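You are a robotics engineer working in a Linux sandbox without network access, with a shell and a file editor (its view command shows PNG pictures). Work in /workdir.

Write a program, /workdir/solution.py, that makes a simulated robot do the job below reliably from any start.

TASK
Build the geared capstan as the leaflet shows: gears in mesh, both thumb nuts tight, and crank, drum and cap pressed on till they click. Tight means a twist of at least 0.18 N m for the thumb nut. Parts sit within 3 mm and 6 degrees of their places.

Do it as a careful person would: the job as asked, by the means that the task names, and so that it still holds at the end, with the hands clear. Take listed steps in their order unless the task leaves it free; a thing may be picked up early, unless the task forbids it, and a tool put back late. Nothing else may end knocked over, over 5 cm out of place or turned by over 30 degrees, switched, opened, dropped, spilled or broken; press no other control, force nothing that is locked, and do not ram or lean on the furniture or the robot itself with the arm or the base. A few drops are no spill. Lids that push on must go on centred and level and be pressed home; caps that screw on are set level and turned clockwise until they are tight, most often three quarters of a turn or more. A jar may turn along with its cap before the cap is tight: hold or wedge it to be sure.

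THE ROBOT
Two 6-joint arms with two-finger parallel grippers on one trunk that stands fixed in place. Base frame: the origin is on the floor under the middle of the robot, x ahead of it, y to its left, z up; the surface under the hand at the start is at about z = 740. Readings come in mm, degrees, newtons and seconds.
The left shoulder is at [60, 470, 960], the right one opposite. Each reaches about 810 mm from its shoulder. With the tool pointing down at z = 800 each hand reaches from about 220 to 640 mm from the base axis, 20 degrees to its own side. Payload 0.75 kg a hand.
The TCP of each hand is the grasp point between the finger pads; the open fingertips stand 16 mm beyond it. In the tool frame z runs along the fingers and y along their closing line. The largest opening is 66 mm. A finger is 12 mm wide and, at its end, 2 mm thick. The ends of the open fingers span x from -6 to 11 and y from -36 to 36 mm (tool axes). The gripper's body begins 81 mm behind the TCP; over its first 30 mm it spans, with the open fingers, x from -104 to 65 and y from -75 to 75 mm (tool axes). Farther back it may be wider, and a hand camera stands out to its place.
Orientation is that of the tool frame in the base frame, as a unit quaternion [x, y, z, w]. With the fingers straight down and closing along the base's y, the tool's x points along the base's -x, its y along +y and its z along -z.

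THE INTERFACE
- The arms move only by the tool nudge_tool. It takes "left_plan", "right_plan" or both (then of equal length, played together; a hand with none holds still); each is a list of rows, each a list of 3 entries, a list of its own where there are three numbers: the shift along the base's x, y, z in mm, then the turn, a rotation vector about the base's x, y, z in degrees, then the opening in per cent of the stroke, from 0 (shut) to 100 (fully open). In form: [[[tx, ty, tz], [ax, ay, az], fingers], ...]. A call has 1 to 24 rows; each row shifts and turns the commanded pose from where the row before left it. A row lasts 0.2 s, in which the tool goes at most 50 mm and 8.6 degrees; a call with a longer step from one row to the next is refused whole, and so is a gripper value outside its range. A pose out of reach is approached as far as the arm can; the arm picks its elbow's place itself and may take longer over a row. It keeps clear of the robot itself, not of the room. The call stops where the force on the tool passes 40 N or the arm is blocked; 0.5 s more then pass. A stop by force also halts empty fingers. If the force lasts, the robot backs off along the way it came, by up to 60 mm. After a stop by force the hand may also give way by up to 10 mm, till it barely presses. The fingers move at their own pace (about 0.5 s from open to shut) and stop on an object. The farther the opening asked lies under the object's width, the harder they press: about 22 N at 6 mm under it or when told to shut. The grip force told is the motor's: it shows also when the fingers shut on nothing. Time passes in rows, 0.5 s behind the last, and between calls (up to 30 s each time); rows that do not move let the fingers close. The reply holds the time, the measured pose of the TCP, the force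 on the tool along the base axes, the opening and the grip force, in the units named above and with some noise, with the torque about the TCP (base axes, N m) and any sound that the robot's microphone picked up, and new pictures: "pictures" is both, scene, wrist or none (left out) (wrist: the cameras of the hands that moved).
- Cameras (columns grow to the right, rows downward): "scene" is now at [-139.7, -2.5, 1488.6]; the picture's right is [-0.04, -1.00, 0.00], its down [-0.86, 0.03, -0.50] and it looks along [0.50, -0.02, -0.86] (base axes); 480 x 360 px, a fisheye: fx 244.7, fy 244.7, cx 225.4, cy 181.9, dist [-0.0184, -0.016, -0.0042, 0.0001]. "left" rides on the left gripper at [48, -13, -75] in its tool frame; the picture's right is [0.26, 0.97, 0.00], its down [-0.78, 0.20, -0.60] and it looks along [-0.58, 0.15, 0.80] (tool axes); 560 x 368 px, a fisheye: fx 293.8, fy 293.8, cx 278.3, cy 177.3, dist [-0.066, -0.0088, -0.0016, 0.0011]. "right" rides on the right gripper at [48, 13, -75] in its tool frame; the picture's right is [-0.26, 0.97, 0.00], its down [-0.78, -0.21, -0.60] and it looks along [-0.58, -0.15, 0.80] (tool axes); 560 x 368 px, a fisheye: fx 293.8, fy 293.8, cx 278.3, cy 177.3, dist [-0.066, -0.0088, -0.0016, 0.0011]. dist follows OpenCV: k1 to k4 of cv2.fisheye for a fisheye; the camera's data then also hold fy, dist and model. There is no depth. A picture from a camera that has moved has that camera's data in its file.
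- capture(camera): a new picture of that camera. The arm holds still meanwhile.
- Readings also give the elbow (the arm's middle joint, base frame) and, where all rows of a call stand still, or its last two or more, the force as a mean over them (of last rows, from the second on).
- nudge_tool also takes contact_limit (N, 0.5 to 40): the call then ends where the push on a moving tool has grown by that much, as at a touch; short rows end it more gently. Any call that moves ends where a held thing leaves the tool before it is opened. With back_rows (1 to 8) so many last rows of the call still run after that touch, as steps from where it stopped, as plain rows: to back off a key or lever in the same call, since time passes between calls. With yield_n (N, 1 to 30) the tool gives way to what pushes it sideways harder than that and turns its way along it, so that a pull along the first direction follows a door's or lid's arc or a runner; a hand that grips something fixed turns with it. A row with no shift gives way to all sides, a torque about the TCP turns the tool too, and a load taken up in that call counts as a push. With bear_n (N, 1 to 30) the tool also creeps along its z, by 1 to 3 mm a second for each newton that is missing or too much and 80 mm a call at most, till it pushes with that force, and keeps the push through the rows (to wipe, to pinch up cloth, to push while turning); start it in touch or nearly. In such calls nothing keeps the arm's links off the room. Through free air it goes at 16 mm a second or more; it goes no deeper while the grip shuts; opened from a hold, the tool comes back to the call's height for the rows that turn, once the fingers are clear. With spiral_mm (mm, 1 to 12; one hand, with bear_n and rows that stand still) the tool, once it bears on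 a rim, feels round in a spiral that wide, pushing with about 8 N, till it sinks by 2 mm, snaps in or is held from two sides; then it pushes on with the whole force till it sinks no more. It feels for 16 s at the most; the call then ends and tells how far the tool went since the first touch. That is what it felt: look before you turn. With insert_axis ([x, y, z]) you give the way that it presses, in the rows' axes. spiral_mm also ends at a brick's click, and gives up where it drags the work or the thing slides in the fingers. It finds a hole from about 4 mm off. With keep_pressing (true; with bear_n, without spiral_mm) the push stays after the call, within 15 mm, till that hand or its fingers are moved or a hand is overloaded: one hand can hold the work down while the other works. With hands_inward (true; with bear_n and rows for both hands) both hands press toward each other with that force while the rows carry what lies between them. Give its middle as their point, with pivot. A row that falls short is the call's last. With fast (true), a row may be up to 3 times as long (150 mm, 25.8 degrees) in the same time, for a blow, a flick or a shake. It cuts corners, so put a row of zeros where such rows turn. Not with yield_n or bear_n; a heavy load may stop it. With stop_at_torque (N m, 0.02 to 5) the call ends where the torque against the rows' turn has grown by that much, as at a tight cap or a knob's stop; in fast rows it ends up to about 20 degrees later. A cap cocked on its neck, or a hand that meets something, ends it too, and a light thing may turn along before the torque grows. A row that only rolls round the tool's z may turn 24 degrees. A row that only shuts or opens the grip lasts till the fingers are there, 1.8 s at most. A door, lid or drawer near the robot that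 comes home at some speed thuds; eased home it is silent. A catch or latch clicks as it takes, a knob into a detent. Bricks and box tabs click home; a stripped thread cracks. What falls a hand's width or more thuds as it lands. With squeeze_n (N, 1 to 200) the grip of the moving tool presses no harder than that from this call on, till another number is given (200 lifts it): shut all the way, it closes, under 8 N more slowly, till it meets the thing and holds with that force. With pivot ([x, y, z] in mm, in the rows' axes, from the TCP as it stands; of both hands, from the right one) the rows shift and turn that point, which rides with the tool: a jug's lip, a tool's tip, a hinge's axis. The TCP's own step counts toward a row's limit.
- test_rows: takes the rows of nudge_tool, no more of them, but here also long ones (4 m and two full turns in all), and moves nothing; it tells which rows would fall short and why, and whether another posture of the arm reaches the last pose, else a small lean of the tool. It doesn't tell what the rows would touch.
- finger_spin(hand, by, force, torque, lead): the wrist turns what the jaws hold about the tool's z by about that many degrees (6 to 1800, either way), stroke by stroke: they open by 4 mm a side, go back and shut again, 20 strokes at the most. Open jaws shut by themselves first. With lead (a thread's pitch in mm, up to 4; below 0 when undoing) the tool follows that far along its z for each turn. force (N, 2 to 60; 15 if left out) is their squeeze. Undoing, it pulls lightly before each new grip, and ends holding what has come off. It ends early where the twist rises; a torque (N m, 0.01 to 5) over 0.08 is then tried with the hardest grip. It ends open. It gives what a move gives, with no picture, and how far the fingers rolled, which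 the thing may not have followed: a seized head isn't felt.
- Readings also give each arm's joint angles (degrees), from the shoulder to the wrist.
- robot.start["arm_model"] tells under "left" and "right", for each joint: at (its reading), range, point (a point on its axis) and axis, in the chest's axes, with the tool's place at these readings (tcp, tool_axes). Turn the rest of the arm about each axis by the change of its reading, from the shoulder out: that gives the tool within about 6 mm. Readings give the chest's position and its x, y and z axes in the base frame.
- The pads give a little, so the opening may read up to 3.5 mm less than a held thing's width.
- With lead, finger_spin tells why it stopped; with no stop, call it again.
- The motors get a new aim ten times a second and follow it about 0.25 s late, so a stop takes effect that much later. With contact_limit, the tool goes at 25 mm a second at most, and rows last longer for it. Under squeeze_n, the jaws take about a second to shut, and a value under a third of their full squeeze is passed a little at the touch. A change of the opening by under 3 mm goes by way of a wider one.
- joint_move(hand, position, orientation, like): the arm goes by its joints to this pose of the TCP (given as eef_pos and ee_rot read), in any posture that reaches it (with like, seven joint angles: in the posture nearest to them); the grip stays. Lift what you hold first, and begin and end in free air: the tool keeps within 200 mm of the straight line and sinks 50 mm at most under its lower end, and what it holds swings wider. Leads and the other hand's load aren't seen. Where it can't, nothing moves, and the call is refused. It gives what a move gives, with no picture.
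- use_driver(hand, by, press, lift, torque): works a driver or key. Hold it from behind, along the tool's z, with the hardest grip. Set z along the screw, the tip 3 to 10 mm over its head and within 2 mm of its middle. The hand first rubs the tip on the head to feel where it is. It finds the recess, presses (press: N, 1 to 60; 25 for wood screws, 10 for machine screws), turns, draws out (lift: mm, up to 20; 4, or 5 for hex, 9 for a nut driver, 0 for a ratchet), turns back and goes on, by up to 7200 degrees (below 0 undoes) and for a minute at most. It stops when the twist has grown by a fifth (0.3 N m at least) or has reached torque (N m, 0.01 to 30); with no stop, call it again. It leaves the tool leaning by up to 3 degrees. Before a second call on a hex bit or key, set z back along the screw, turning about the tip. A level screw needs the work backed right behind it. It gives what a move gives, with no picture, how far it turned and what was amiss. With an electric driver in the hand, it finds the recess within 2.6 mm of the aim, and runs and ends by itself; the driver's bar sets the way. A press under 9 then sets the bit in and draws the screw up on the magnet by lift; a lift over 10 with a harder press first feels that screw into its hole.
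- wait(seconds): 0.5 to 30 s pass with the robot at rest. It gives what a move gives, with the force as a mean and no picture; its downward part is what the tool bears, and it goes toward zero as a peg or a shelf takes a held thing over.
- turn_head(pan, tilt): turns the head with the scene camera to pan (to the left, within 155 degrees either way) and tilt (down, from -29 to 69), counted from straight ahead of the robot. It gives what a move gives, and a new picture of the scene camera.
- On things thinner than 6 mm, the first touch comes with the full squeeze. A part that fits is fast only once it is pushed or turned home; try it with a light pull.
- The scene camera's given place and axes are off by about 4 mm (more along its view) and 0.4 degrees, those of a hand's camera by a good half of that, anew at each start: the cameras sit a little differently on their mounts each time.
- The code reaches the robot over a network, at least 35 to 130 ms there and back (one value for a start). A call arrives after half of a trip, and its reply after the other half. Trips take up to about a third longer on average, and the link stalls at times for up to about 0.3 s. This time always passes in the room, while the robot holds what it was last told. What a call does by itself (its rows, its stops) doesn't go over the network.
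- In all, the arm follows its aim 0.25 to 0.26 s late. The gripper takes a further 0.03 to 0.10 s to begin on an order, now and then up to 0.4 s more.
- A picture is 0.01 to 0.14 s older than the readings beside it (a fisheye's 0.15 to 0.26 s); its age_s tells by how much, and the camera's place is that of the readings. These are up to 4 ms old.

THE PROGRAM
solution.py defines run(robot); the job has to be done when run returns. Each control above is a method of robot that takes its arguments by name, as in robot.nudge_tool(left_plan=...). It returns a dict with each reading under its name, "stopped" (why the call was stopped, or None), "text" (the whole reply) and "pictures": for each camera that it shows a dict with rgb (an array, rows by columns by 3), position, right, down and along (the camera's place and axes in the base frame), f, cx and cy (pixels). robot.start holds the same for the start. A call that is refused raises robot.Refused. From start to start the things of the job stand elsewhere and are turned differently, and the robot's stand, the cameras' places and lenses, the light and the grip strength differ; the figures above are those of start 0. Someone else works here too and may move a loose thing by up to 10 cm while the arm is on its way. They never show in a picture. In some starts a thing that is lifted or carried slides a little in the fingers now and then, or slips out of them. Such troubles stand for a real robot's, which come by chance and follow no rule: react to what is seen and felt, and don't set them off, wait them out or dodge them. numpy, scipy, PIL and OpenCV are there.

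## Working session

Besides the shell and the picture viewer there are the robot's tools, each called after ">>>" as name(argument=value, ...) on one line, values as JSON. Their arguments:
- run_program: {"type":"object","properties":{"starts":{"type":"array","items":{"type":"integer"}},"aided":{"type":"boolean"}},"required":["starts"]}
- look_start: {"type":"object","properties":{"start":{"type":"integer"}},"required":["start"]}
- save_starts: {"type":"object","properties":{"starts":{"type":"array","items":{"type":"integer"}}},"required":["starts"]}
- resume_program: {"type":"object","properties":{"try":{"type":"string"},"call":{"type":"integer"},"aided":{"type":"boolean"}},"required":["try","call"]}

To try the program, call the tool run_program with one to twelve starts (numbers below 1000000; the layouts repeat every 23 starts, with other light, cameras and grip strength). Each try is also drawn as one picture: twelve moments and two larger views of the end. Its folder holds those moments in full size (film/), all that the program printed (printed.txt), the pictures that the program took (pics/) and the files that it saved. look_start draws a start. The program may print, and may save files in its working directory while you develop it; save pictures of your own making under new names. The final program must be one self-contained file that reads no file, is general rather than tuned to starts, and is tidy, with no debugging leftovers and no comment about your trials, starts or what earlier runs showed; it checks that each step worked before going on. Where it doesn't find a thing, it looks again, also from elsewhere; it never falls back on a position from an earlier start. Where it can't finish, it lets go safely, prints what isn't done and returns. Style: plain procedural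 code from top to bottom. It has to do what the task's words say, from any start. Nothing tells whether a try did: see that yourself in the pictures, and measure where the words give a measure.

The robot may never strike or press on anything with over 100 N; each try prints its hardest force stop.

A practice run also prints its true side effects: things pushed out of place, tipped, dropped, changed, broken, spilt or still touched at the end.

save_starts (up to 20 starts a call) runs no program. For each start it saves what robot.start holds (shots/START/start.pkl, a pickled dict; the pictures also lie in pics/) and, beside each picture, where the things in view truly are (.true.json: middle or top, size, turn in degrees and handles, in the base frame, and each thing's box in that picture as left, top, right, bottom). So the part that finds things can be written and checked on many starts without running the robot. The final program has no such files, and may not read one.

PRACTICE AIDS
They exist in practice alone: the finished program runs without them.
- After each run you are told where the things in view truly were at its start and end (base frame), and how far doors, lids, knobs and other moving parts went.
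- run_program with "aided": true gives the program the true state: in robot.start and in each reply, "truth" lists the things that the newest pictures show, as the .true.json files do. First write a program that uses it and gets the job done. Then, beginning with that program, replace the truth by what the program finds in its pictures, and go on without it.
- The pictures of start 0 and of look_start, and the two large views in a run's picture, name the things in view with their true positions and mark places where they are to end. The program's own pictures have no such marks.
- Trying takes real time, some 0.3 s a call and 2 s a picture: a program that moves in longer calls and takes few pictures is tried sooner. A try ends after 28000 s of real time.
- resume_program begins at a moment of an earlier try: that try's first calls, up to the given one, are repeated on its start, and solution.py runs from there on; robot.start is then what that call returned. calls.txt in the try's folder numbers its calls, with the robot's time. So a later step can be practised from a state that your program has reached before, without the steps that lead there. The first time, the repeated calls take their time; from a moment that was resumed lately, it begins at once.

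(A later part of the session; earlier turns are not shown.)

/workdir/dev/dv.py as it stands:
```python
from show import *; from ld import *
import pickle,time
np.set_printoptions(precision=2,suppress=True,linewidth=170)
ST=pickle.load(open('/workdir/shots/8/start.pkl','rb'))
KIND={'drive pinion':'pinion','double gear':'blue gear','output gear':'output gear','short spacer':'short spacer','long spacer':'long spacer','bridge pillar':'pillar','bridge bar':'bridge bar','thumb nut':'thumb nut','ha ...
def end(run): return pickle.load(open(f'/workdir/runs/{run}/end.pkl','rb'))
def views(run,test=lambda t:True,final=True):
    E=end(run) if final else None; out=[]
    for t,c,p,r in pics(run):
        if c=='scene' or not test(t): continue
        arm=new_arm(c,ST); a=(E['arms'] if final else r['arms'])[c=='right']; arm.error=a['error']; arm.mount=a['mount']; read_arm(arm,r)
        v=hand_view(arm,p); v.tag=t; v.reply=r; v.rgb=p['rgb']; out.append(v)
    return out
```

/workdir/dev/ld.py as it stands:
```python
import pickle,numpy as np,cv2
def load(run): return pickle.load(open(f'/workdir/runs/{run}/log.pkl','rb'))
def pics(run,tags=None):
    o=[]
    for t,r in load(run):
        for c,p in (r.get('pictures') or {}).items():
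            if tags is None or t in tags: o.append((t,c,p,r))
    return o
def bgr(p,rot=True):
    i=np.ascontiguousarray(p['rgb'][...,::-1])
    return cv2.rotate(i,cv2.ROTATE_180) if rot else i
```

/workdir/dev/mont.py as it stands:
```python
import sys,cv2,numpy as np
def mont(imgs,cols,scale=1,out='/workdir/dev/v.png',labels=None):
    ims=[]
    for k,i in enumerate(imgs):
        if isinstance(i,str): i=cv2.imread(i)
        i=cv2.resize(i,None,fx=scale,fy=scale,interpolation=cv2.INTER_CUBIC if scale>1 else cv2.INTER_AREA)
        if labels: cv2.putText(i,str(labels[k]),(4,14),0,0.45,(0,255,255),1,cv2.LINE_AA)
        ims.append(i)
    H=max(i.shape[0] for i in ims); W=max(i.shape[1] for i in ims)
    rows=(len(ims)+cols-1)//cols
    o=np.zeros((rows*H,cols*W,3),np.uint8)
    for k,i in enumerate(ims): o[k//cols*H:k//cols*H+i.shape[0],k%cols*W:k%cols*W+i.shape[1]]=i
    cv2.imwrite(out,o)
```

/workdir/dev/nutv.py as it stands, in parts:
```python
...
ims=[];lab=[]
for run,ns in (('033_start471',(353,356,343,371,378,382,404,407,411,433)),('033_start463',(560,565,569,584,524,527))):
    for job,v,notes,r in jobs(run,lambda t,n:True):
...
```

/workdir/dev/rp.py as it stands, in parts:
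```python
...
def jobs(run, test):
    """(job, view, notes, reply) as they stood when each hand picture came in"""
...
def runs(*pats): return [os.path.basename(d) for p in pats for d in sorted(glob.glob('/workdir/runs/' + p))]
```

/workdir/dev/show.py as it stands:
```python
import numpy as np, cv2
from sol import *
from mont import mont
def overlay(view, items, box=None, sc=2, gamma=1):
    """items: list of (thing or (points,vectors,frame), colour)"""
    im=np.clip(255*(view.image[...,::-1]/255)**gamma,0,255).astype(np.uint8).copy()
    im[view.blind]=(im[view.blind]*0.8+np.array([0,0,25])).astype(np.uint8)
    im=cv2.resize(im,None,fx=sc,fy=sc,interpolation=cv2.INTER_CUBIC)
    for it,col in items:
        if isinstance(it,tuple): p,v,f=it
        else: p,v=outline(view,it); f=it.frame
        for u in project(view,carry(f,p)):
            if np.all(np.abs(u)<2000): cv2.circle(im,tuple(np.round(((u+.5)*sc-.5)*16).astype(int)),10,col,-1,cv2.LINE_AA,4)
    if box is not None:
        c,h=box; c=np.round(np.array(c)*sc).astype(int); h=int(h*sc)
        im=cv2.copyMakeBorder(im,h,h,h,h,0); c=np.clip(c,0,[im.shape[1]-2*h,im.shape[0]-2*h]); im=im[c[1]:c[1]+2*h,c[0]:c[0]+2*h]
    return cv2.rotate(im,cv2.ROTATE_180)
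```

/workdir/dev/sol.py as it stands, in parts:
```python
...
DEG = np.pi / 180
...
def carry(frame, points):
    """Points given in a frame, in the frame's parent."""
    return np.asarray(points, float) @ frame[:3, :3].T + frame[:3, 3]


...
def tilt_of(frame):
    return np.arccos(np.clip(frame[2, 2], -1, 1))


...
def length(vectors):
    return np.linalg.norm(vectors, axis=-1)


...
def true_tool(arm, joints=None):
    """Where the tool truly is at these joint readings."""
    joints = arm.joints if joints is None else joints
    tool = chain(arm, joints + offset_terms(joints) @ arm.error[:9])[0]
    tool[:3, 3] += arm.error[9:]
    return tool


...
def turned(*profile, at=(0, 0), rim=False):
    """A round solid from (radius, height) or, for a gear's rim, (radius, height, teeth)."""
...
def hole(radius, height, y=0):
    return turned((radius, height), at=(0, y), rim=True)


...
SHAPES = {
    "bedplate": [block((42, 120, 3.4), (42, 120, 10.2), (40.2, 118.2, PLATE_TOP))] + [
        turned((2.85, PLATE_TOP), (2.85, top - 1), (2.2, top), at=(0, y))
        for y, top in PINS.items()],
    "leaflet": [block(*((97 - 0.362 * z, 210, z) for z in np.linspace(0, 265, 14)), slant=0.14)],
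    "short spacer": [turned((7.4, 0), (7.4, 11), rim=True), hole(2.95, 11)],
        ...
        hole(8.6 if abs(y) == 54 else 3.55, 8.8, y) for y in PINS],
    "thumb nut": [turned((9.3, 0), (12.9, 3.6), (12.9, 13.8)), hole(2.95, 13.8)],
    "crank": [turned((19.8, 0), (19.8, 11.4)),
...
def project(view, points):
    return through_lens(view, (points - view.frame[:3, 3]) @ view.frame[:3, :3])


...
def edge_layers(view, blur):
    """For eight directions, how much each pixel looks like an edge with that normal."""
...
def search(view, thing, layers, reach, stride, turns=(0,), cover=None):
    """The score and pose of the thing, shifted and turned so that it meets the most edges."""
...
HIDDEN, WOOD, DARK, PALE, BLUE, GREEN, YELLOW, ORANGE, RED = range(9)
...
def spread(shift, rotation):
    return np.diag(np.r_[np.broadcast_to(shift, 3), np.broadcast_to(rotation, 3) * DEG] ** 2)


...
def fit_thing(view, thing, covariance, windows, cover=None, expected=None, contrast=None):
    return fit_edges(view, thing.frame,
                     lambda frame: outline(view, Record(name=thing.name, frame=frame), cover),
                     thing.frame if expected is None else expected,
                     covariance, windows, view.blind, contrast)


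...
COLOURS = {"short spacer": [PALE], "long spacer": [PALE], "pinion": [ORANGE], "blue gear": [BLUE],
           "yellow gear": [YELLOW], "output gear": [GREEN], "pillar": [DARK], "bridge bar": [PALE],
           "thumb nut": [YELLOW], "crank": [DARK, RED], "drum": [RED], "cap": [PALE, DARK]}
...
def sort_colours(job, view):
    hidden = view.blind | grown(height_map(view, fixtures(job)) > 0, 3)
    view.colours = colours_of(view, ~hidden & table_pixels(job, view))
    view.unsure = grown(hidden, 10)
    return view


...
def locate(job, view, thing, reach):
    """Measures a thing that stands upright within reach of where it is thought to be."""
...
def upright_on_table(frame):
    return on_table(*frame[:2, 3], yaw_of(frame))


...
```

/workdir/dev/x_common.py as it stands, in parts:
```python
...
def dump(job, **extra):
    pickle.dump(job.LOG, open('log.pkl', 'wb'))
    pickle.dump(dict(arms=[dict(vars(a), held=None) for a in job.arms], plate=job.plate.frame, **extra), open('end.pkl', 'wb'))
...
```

View /workdir/dev/v.png

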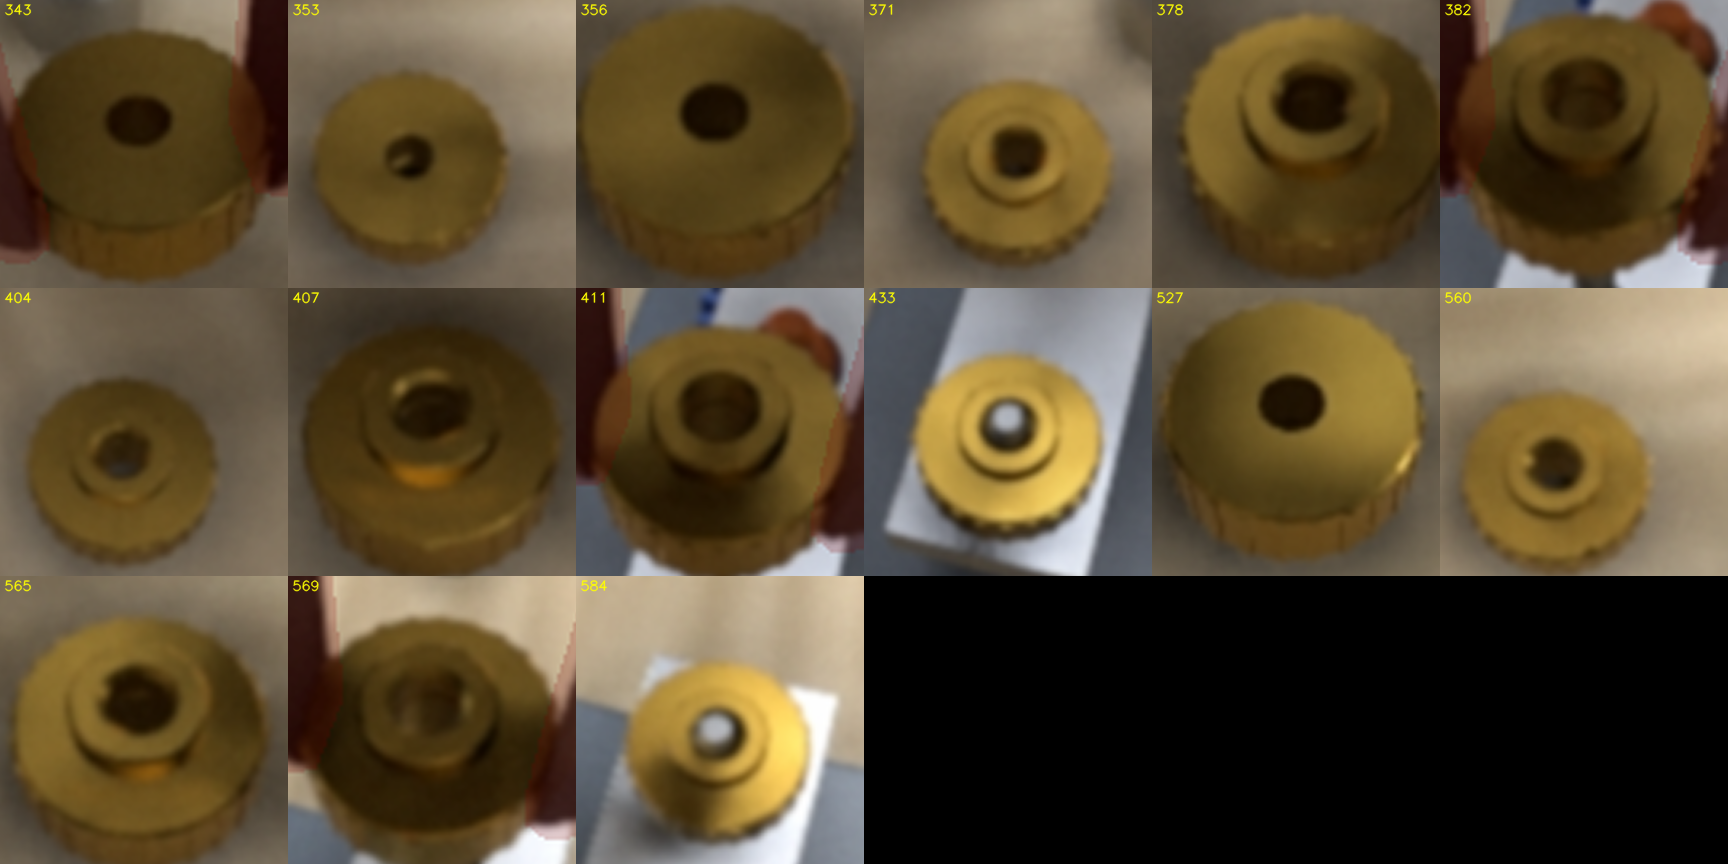

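```bash
cd /workdir/dev && cat > nutf.py <<'E'
from rp import *
import sol
from mont import mont
V=[]
for run,ns in (('033_start471',(371,378,404,407)),('033_start463',(560,565))):
    for job,v,notes,r in jobs(run,lambda t,n:True):
        if v.n in ns:
            part=min((p for p in job.parts if p.name=='thumb nut' and p.frame is not None),key=lambda p:length(p.frame[:3,3]-true_tool(v.arm)[:3,3]))
            V.append((job,sort_colours(job,v),part))
import pickle; pickle.dump(V,open('/tmp/nutV.pkl','wb'))
def shape(h1,h2,rc,rh): return [turned((12.9,0),(12.9,h1),(rc,h2)),turned((rc,h2),(rc,13.8),rim=True),hole(rh,13.8)]
COLOURS['u']=[YELLOW]
best=[]
for h1,h2,rc,rh in product((7,8,9),(10,11),(6,6.5),(3.2,3.6,4)):
    SHAPES['u']=shape(h1,h2,rc,rh)
    f=[fit_thing(v,Record(name='u',frame=search(v,Record(name='u',frame=upright_on_table(p.frame)),edge_layers(v,1),6,1)[1]),spread((4,4,1.5),(0.3,0.3,4)),(3,2,1.5)) for job,v,p in V]
    best.append((np.mean([x.found for x in f]),h1,h2,rc,rh,np.round([x.found for x in f],2),np.round([x.frame[2,3]-740 for x in f],1)))
best.sort(key=lambda b:-b[0])
for b in best[:5]: print(b)
SHAPES['u']=shape(*best[0][1:5]); ims=[]
for job,v,p in V:
    f=fit_thing(v,Record(name='u',frame=search(v,Record(name='u',frame=upright_on_table(p.frame)),edge_layers(v,1),6,1)[1]),spread((4,4,1.5),(0.3,0.3,4)),(3,2,1.5))
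    ims.append(overlay(v,[(Record(name='u',frame=f.frame),(0,255,0))],(project(v,carry(f.frame,[0,0,7])),55),4,0.7))
mont(ims,3)
E
python3 nutf.py; python3 - <<'E'
import json,glob
for t in json.load(open(glob.glob('/workdir/shots/8/pics/*scene*.true.json')[0])):
    if t['name'] in('thumb nut','bridge bar'): print(t)
E
```

```text
Traceback (most recent call last):
  File "/workdir/dev/nutf.py", line 10, in <module>
    import pickle; pickle.dump(V,open('/tmp/nutV.pkl','wb'))
                   ~~~~~~~~~~~^^^^^^^^^^^^^^^^^^^^^^^^^^^^^^
AttributeError: Can't get local object 'jobs.<locals>.<lambda>'
Traceback (most recent call last):
  File "<stdin>", line 3, in <module>
TypeError: string indices must be integers, not 'str'
```

View /workdir/dev/v.png

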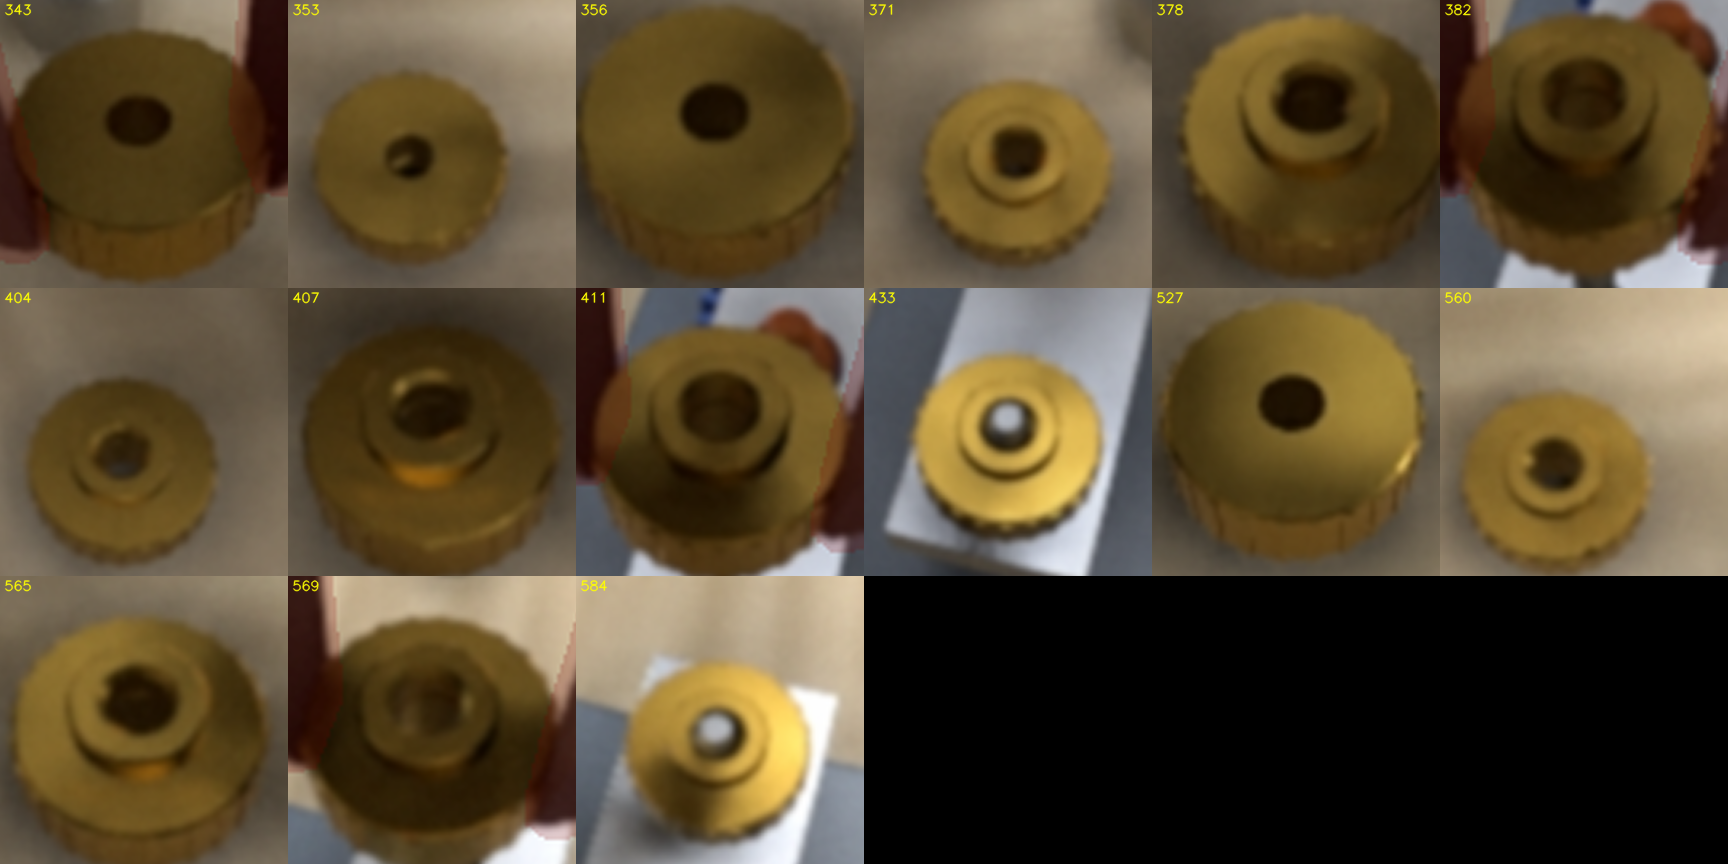

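```bash
cd /workdir/dev && sed -i '/pickle.dump/d' nutf.py && python3 nutf.py; python3 - <<'E'
from ld import *
for t in load('033_start471')[0][1]['truth']:
    if t['name'] in('thumb nut','bridge bar'): print(t)
E
```

```text
(np.float64(0.6932700101468671), 9, 11, 6.5, 4, array([0.74, 0.65, 0.71, 0.68, 0.75, 0.63]), array([ 1.3,  2. ,  0.4, -0.1,  1.4,  0.5]))
(np.float64(0.6839644254814954), 9, 11, 6, 4, array([0.77, 0.58, 0.72, 0.66, 0.78, 0.59]), array([ 1.9,  2. ,  0. , -0.3,  1.4,  0.5]))
(np.float64(0.6835868342957666), 9, 10, 6.5, 4, array([0.77, 0.66, 0.68, 0.65, 0.74, 0.6 ]), array([ 2. ,  2. ,  0.3, -0.2,  1.4,  0.6]))
(np.float64(0.6639766246834623), 9, 10, 6, 4, array([0.73, 0.58, 0.74, 0.66, 0.75, 0.53]), array([ 1.5,  2. ,  0.1, -0.2,  1.4,  0.6]))
(np.float64(0.6572549297461053), 9, 11, 6, 3.6, array([0.77, 0.51, 0.66, 0.58, 0.81, 0.61]), array([ 1.3,  1.4, -0.1, -0.6,  0.1,  0.4]))
{'name': 'bridge bar', 'centre': [330.0, 95.0, 744.0], 'size': [232.0, 30.0, 9.0], 'yaw': -96.0, 'tilt': 0, 'foot_top_z': [740.0, 749.0]}
{'name': 'thumb nut', 'centre': [498.0, -66.0, 747.0], 'size': [26.0, 26.0, 14.0], 'yaw': 51.0, 'tilt': 0, 'foot_top_z': [740.0, 754.0]}
{'name': 'thumb nut', 'centre': [349.0, -166.0, 747.0], 'size': [26.0, 26.0, 14.0], 'yaw': -90.0, 'tilt': 0, 'foot_top_z': [740.0, 754.0]}
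```

```bash
cd /workdir/dev && sed -i 's/product((7,8,9),(10,11),(6,6.5),(3.2,3.6,4))/product((9,10),(10.2,11,12),(6.2,6.6),(3.7,4))/' nutf.py && python3 nutf.py
```

```text
(np.float64(0.73137316622753), 9, 12, 6.2, 4, array([0.83, 0.64, 0.73, 0.69, 0.85, 0.65]), array([ 2. ,  2. ,  0.1, -0.2,  1.3,  0.5]))
(np.float64(0.717689249102309), 9, 12, 6.6, 4, array([0.81, 0.65, 0.7 , 0.7 , 0.79, 0.65]), array([ 1.6,  2. ,  0.4, -0.2,  1.3,  0.7]))
(np.float64(0.7150474834642732), 9, 11, 6.2, 4, array([0.76, 0.63, 0.75, 0.72, 0.83, 0.6 ]), array([ 1.6,  2. ,  0.1, -0.2,  1.3,  0.6]))
(np.float64(0.7077928562404875), 9, 12, 6.2, 3.7, array([0.79, 0.67, 0.68, 0.64, 0.86, 0.61]), array([ 1.5,  1.3, -0.1, -0.4,  0.2, -0.1]))
(np.float64(0.6982378672440778), 9, 11, 6.2, 3.7, array([0.77, 0.65, 0.69, 0.64, 0.81, 0.63]), array([ 1.3,  1.2, -0.1, -0.3,  0.1, -0. ]))
```

View /workdir/dev/v.png

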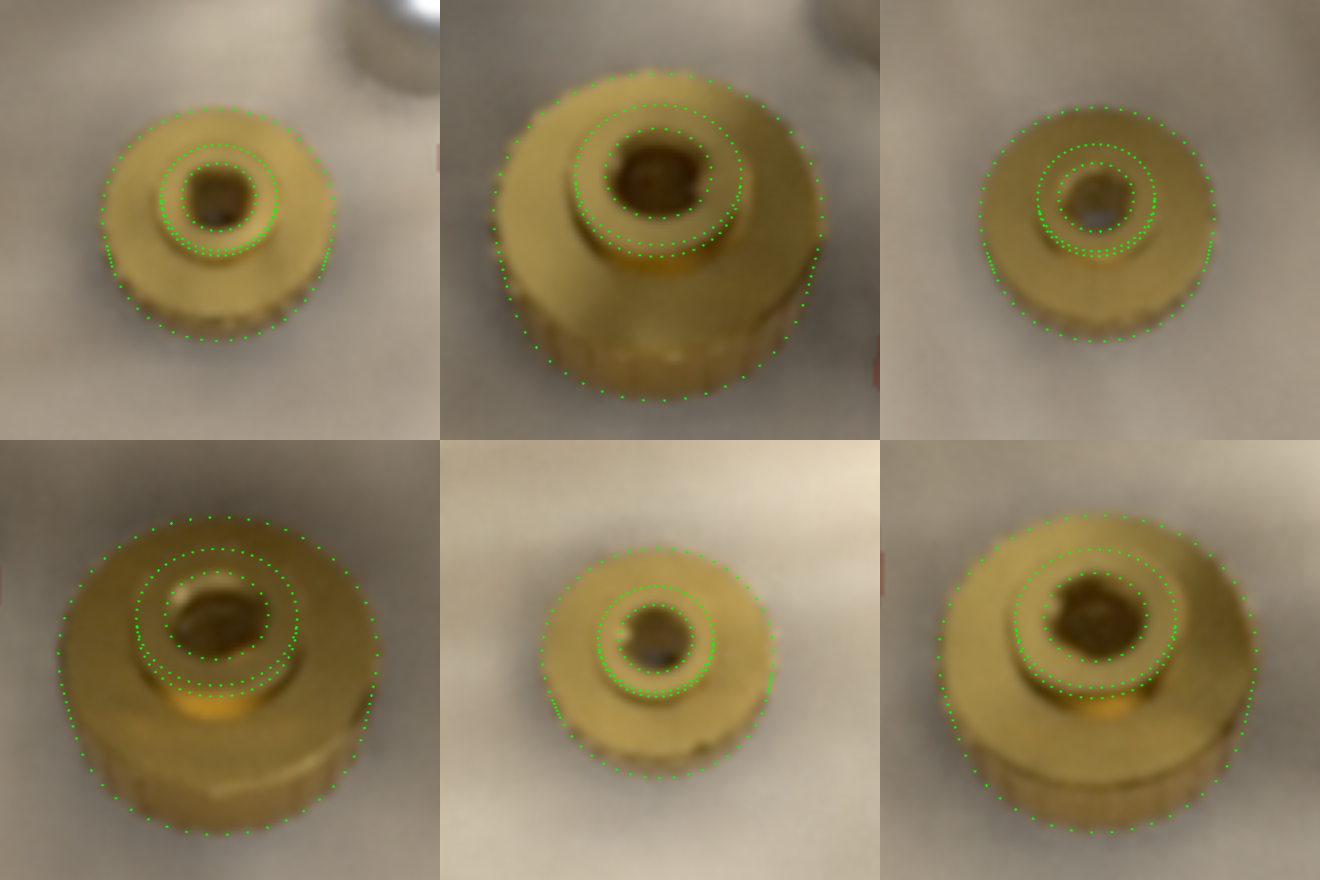

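```bash
cd /workdir/dev && cat > nutc.py <<'E'
from rp import *
import pickle,sys
D=[]
for run in runs('028*','029*','032*','033*'):
    for job,v,notes,r in jobs(run,lambda t,n:'hover thumb' in n or 'at grasp thumb' in n):
        part=min((p for p in job.parts if p.name=='thumb nut' and p.frame is not None),key=lambda p:length(p.frame[:3,3]-true_tool(v.arm)[:3,3]))
        if part.seat is not None: continue
        up=(run,v.n) in [('033_start471',n) for n in (371,378,404,407)]+[('033_start463',n) for n in (560,565,550,545,546,547,548,549,544,543,542,541)]
        job.note=None; job.robot=None
        D.append((run,v.n,'hover' in notes[0],up,job,sort_colours(job,v),part))
pickle.dump(D,open('/tmp/nutD.pkl','wb')); print(len(D))
E
python3 nutc.py; cat > nutc2.py <<'E'
from rp import *
D=pickle.load(open('/tmp/nutD.pkl','rb'))
SHAPES['collar']=[turned((6.5,10),(6.5,13.8),rim=True)]
SHAPES['upturned nut']=[turned((12.9,0),(12.9,10)),SHAPES['collar'][0],hole(3.9,13.8)]; COLOURS['upturned nut']=[YELLOW]
R=[]
for run,n,hov,up,job,v,part in D:
    a=locate(job,v,part,16 if hov else 4); name=part.name; part.name='upturned nut'; b=locate(job,v,part,16 if hov else 4); part.name=name
    c=Record(name='collar',frame=b.frame)
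    s=search(v,c,edge_layers(v,1),2,1)
    f=fit_thing(v,Record(name='collar',frame=s[1]),spread(0.7,0.1),(2,1.5))
    R.append((hov,up,a.found,b.found,s[0],f.found,180-tilt_of(true_tool(v.arm))/DEG,run,n))
for hov in (True,False):
    for up in (True,False):
        r=[x for x in R if x[0]==hov and x[1]==up]; r.sort(key=lambda x:-x[4])
        print('hover' if hov else 'grasp','upturned' if up else 'upright',len(r))
        for x in r[:5]: print('  ',np.round(x[2:7],2),x[7:])
        print('  max b-a',np.sort([x[3]-x[2] for x in r])[-3:],'collar found',np.sort([x[5] for x in r])[-3:])
E
python3 nutc2.py
```

```text
214
hover upturned 4
   [0.8  0.82 0.47 0.43 0.9 ] ('033_start463', 544)
   [0.86 0.78 0.45 0.36 0.5 ] ('033_start463', 560)
   [0.81 0.75 0.43 0.66 0.43] ('033_start471', 371)
   [0.82 0.63 0.21 0.22 0.46] ('033_start471', 404)
  max b-a [-0.08 -0.06  0.02] collar found [0.36 0.43 0.66]
hover upright 103
   [ 0.85  0.25  0.33  0.24 39.32] ('033_start466', 336)
   [ 0.84  0.49  0.29  0.22 44.55] ('033_start464', 334)
   [0.88 0.35 0.27 0.17 0.41] ('033_start462', 503)
   [0.9  0.36 0.26 0.09 3.8 ] ('029_start148', 317)
   [0.76 0.47 0.26 0.31 0.49] ('032_start231', 371)
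  max b-a [-0.33 -0.29 -0.  ] collar found [0.22 0.24 0.31]
grasp upturned 4
   [0.7  0.65 0.42 0.53 0.08] ('033_start463', 548)
   [0.63 0.61 0.38 0.47 0.23] ('033_start471', 378)
   [0.37 0.66 0.35 0.55 0.34] ('033_start463', 565)
   [0.39 0.57 0.25 0.43 0.12] ('033_start471', 407)
  max b-a [-0.02  0.18  0.3 ] collar found [0.47 0.53 0.55]
grasp upright 103
   [ 0.62  0.34  0.39  0.36 44.19] ('033_start464', 341)
   [ 0.66  0.29  0.37  0.44 44.19] ('033_start464', 343)
   [0.72 0.33 0.28 0.17 0.11] ('033_start462', 529)
   [ 0.63  0.34  0.27  0.13 36.25] ('028_start119', 317)
   [0.87 0.26 0.26 0.21 0.16] ('032_start231', 374)
  max b-a [-0.28 -0.26 -0.25] collar found [0.28 0.36 0.44]
```

```bash
cd /workdir/dev && python3 - <<'E'
from dv import *
for t,r in load('033_start464'):
    if 634<=r['n']<=643:
        print(r['n'],r['clock'],np.round(np.sum([x[0] for x in r['arguments']['left_plan']],0),1),np.round(np.sum([x[1] for x in r['arguments']['left_plan']],0),1),r['left_eef_pos'],r['left_joint angles'],(r['arms'][0]['lag']/DEG).round(2), [l[:150] for l in r['text'].split('\n') if not l.startswith(('left_','right_','chest','head','clock','truth'))][:3])
print(ST['arm_model']['left']['range'])
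E
```

```text
634 1113.2 [0. 0. 0.] [0. 0. 0.] [407.2, 28.0, 814.4] [52.0, 54.3, 0.0, 49.8, -0.3, 77.9, 92.6] [0. 0. 0. 0. 0. 0.] ["left joints allow a turn about the tool's z of: [260.0, -80.0]"]
635 1114.0 [-2.9 -2.8  6.5] [-0.4 -0.6  2.4] [402.8, 25.6, 812.2] [52.5, 54.1, 0.0, 50.6, -0.5, 77.3, 95.8] [0. 0. 0. 0. 0. 0.] ["left joints allow a turn about the tool's z of: [270.0, -80.0]"]
636 1114.8 [0. 0. 0.] [0. 0. 0.] [402.7, 25.6, 812.3] [52.5, 54.0, 0.0, 50.6, -0.5, 77.3, 95.8] [ 0.1  -0.78 -0.18  0.    0.4   0.28] ["left joints allow a turn about the tool's z of: [270.0, -80.0]"]
637 1115.6 [ 2.8  4.8 -0.1] [0.2 0.1 0.5] [402.6, 28.2, 812.7] [52.4, 53.7, 0.0, 51.3, -0.5, 77.2, 95.8] [ 0.1  -0.78 -0.18  0.    0.4   0.28] ["left joints allow a turn about the tool's z of: [270.0, -80.0]"]
638 1116.4 [ 2.4 -1.  -9.8] [0.5 0.4 0.1] [404.2, 27.1, 813.9] [52.3, 54.0, 0.0, 50.4, -0.5, 77.7, 95.8] [ 0.34 -0.79  0.25  0.02  0.28  0.3 ] ["left joints allow a turn about the tool's z of: [270.0, -80.0]"]
639 1117.2 [ 3.1 -2.7 17.3] [-1.4 -1.1  0.1] [407.4, 24.8, 816.8] [52.3, 54.0, 0.0, 49.8, -0.6, 77.5, 95.8] [ 0.33  0.84 -0.56  0.03  0.27  0.28] ["left joints allow a turn about the tool's z of: [270.0, -80.0]"]
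640 1118.0 [-4.6  4.1 -7.5] [ 1.1  0.8 -0.1] [406.0, 26.8, 816.8] [52.3, 53.9, 0.0, 50.0, -0.7, 78.0, 95.9] [ 0.32 -0.88 -0.27 -0.04  0.24  0.29] ["left joints allow a turn about the tool's z of: [270.0, -80.0]"]
641 1119.0 [ -4.    1.3 -17.2] [ 1.3  1.  -0.2] [404.3, 28.2, 810.0] [52.2, 54.4, 0.0, 50.3, -0.5, 77.7, 95.9] [ 0.22 -0.84  0.67 -0.03 -0.02  0.31] ["left joints allow a turn about the tool's z of: [270.0, -80.0]"]
642 1121.0 [0. 0. 0.] [0. 0. 0.] [384.9, 17.6, 807.9] [54.2, 54.7, 0.0, 50.4, 0.2, 78.4, 96.0] [-0.    0.75  0.32 -0.    0.12  0.32] ["left joints allow a turn about the tool's z of: [270.0, -80.0]"]
643 1122.2 [0. 0. 0.] [0. 0. 0.] [394.8, 24.1, 807.1] [53.2, 54.7, 0.0, 50.3, -0.2, 78.2, 96.0] [-0.    0.75  0.32 -0.    0.12  0.32] ["left joints allow a turn about the tool's z of: [270.0, -80.0]"]
[[-175.0, 175.0], [-104.0, 70.0], [0.0, 0.0], [2.0, 178.0], [-175.0, 175.0], [-105.0, 126.0], [-175.0, 175.0]]
```

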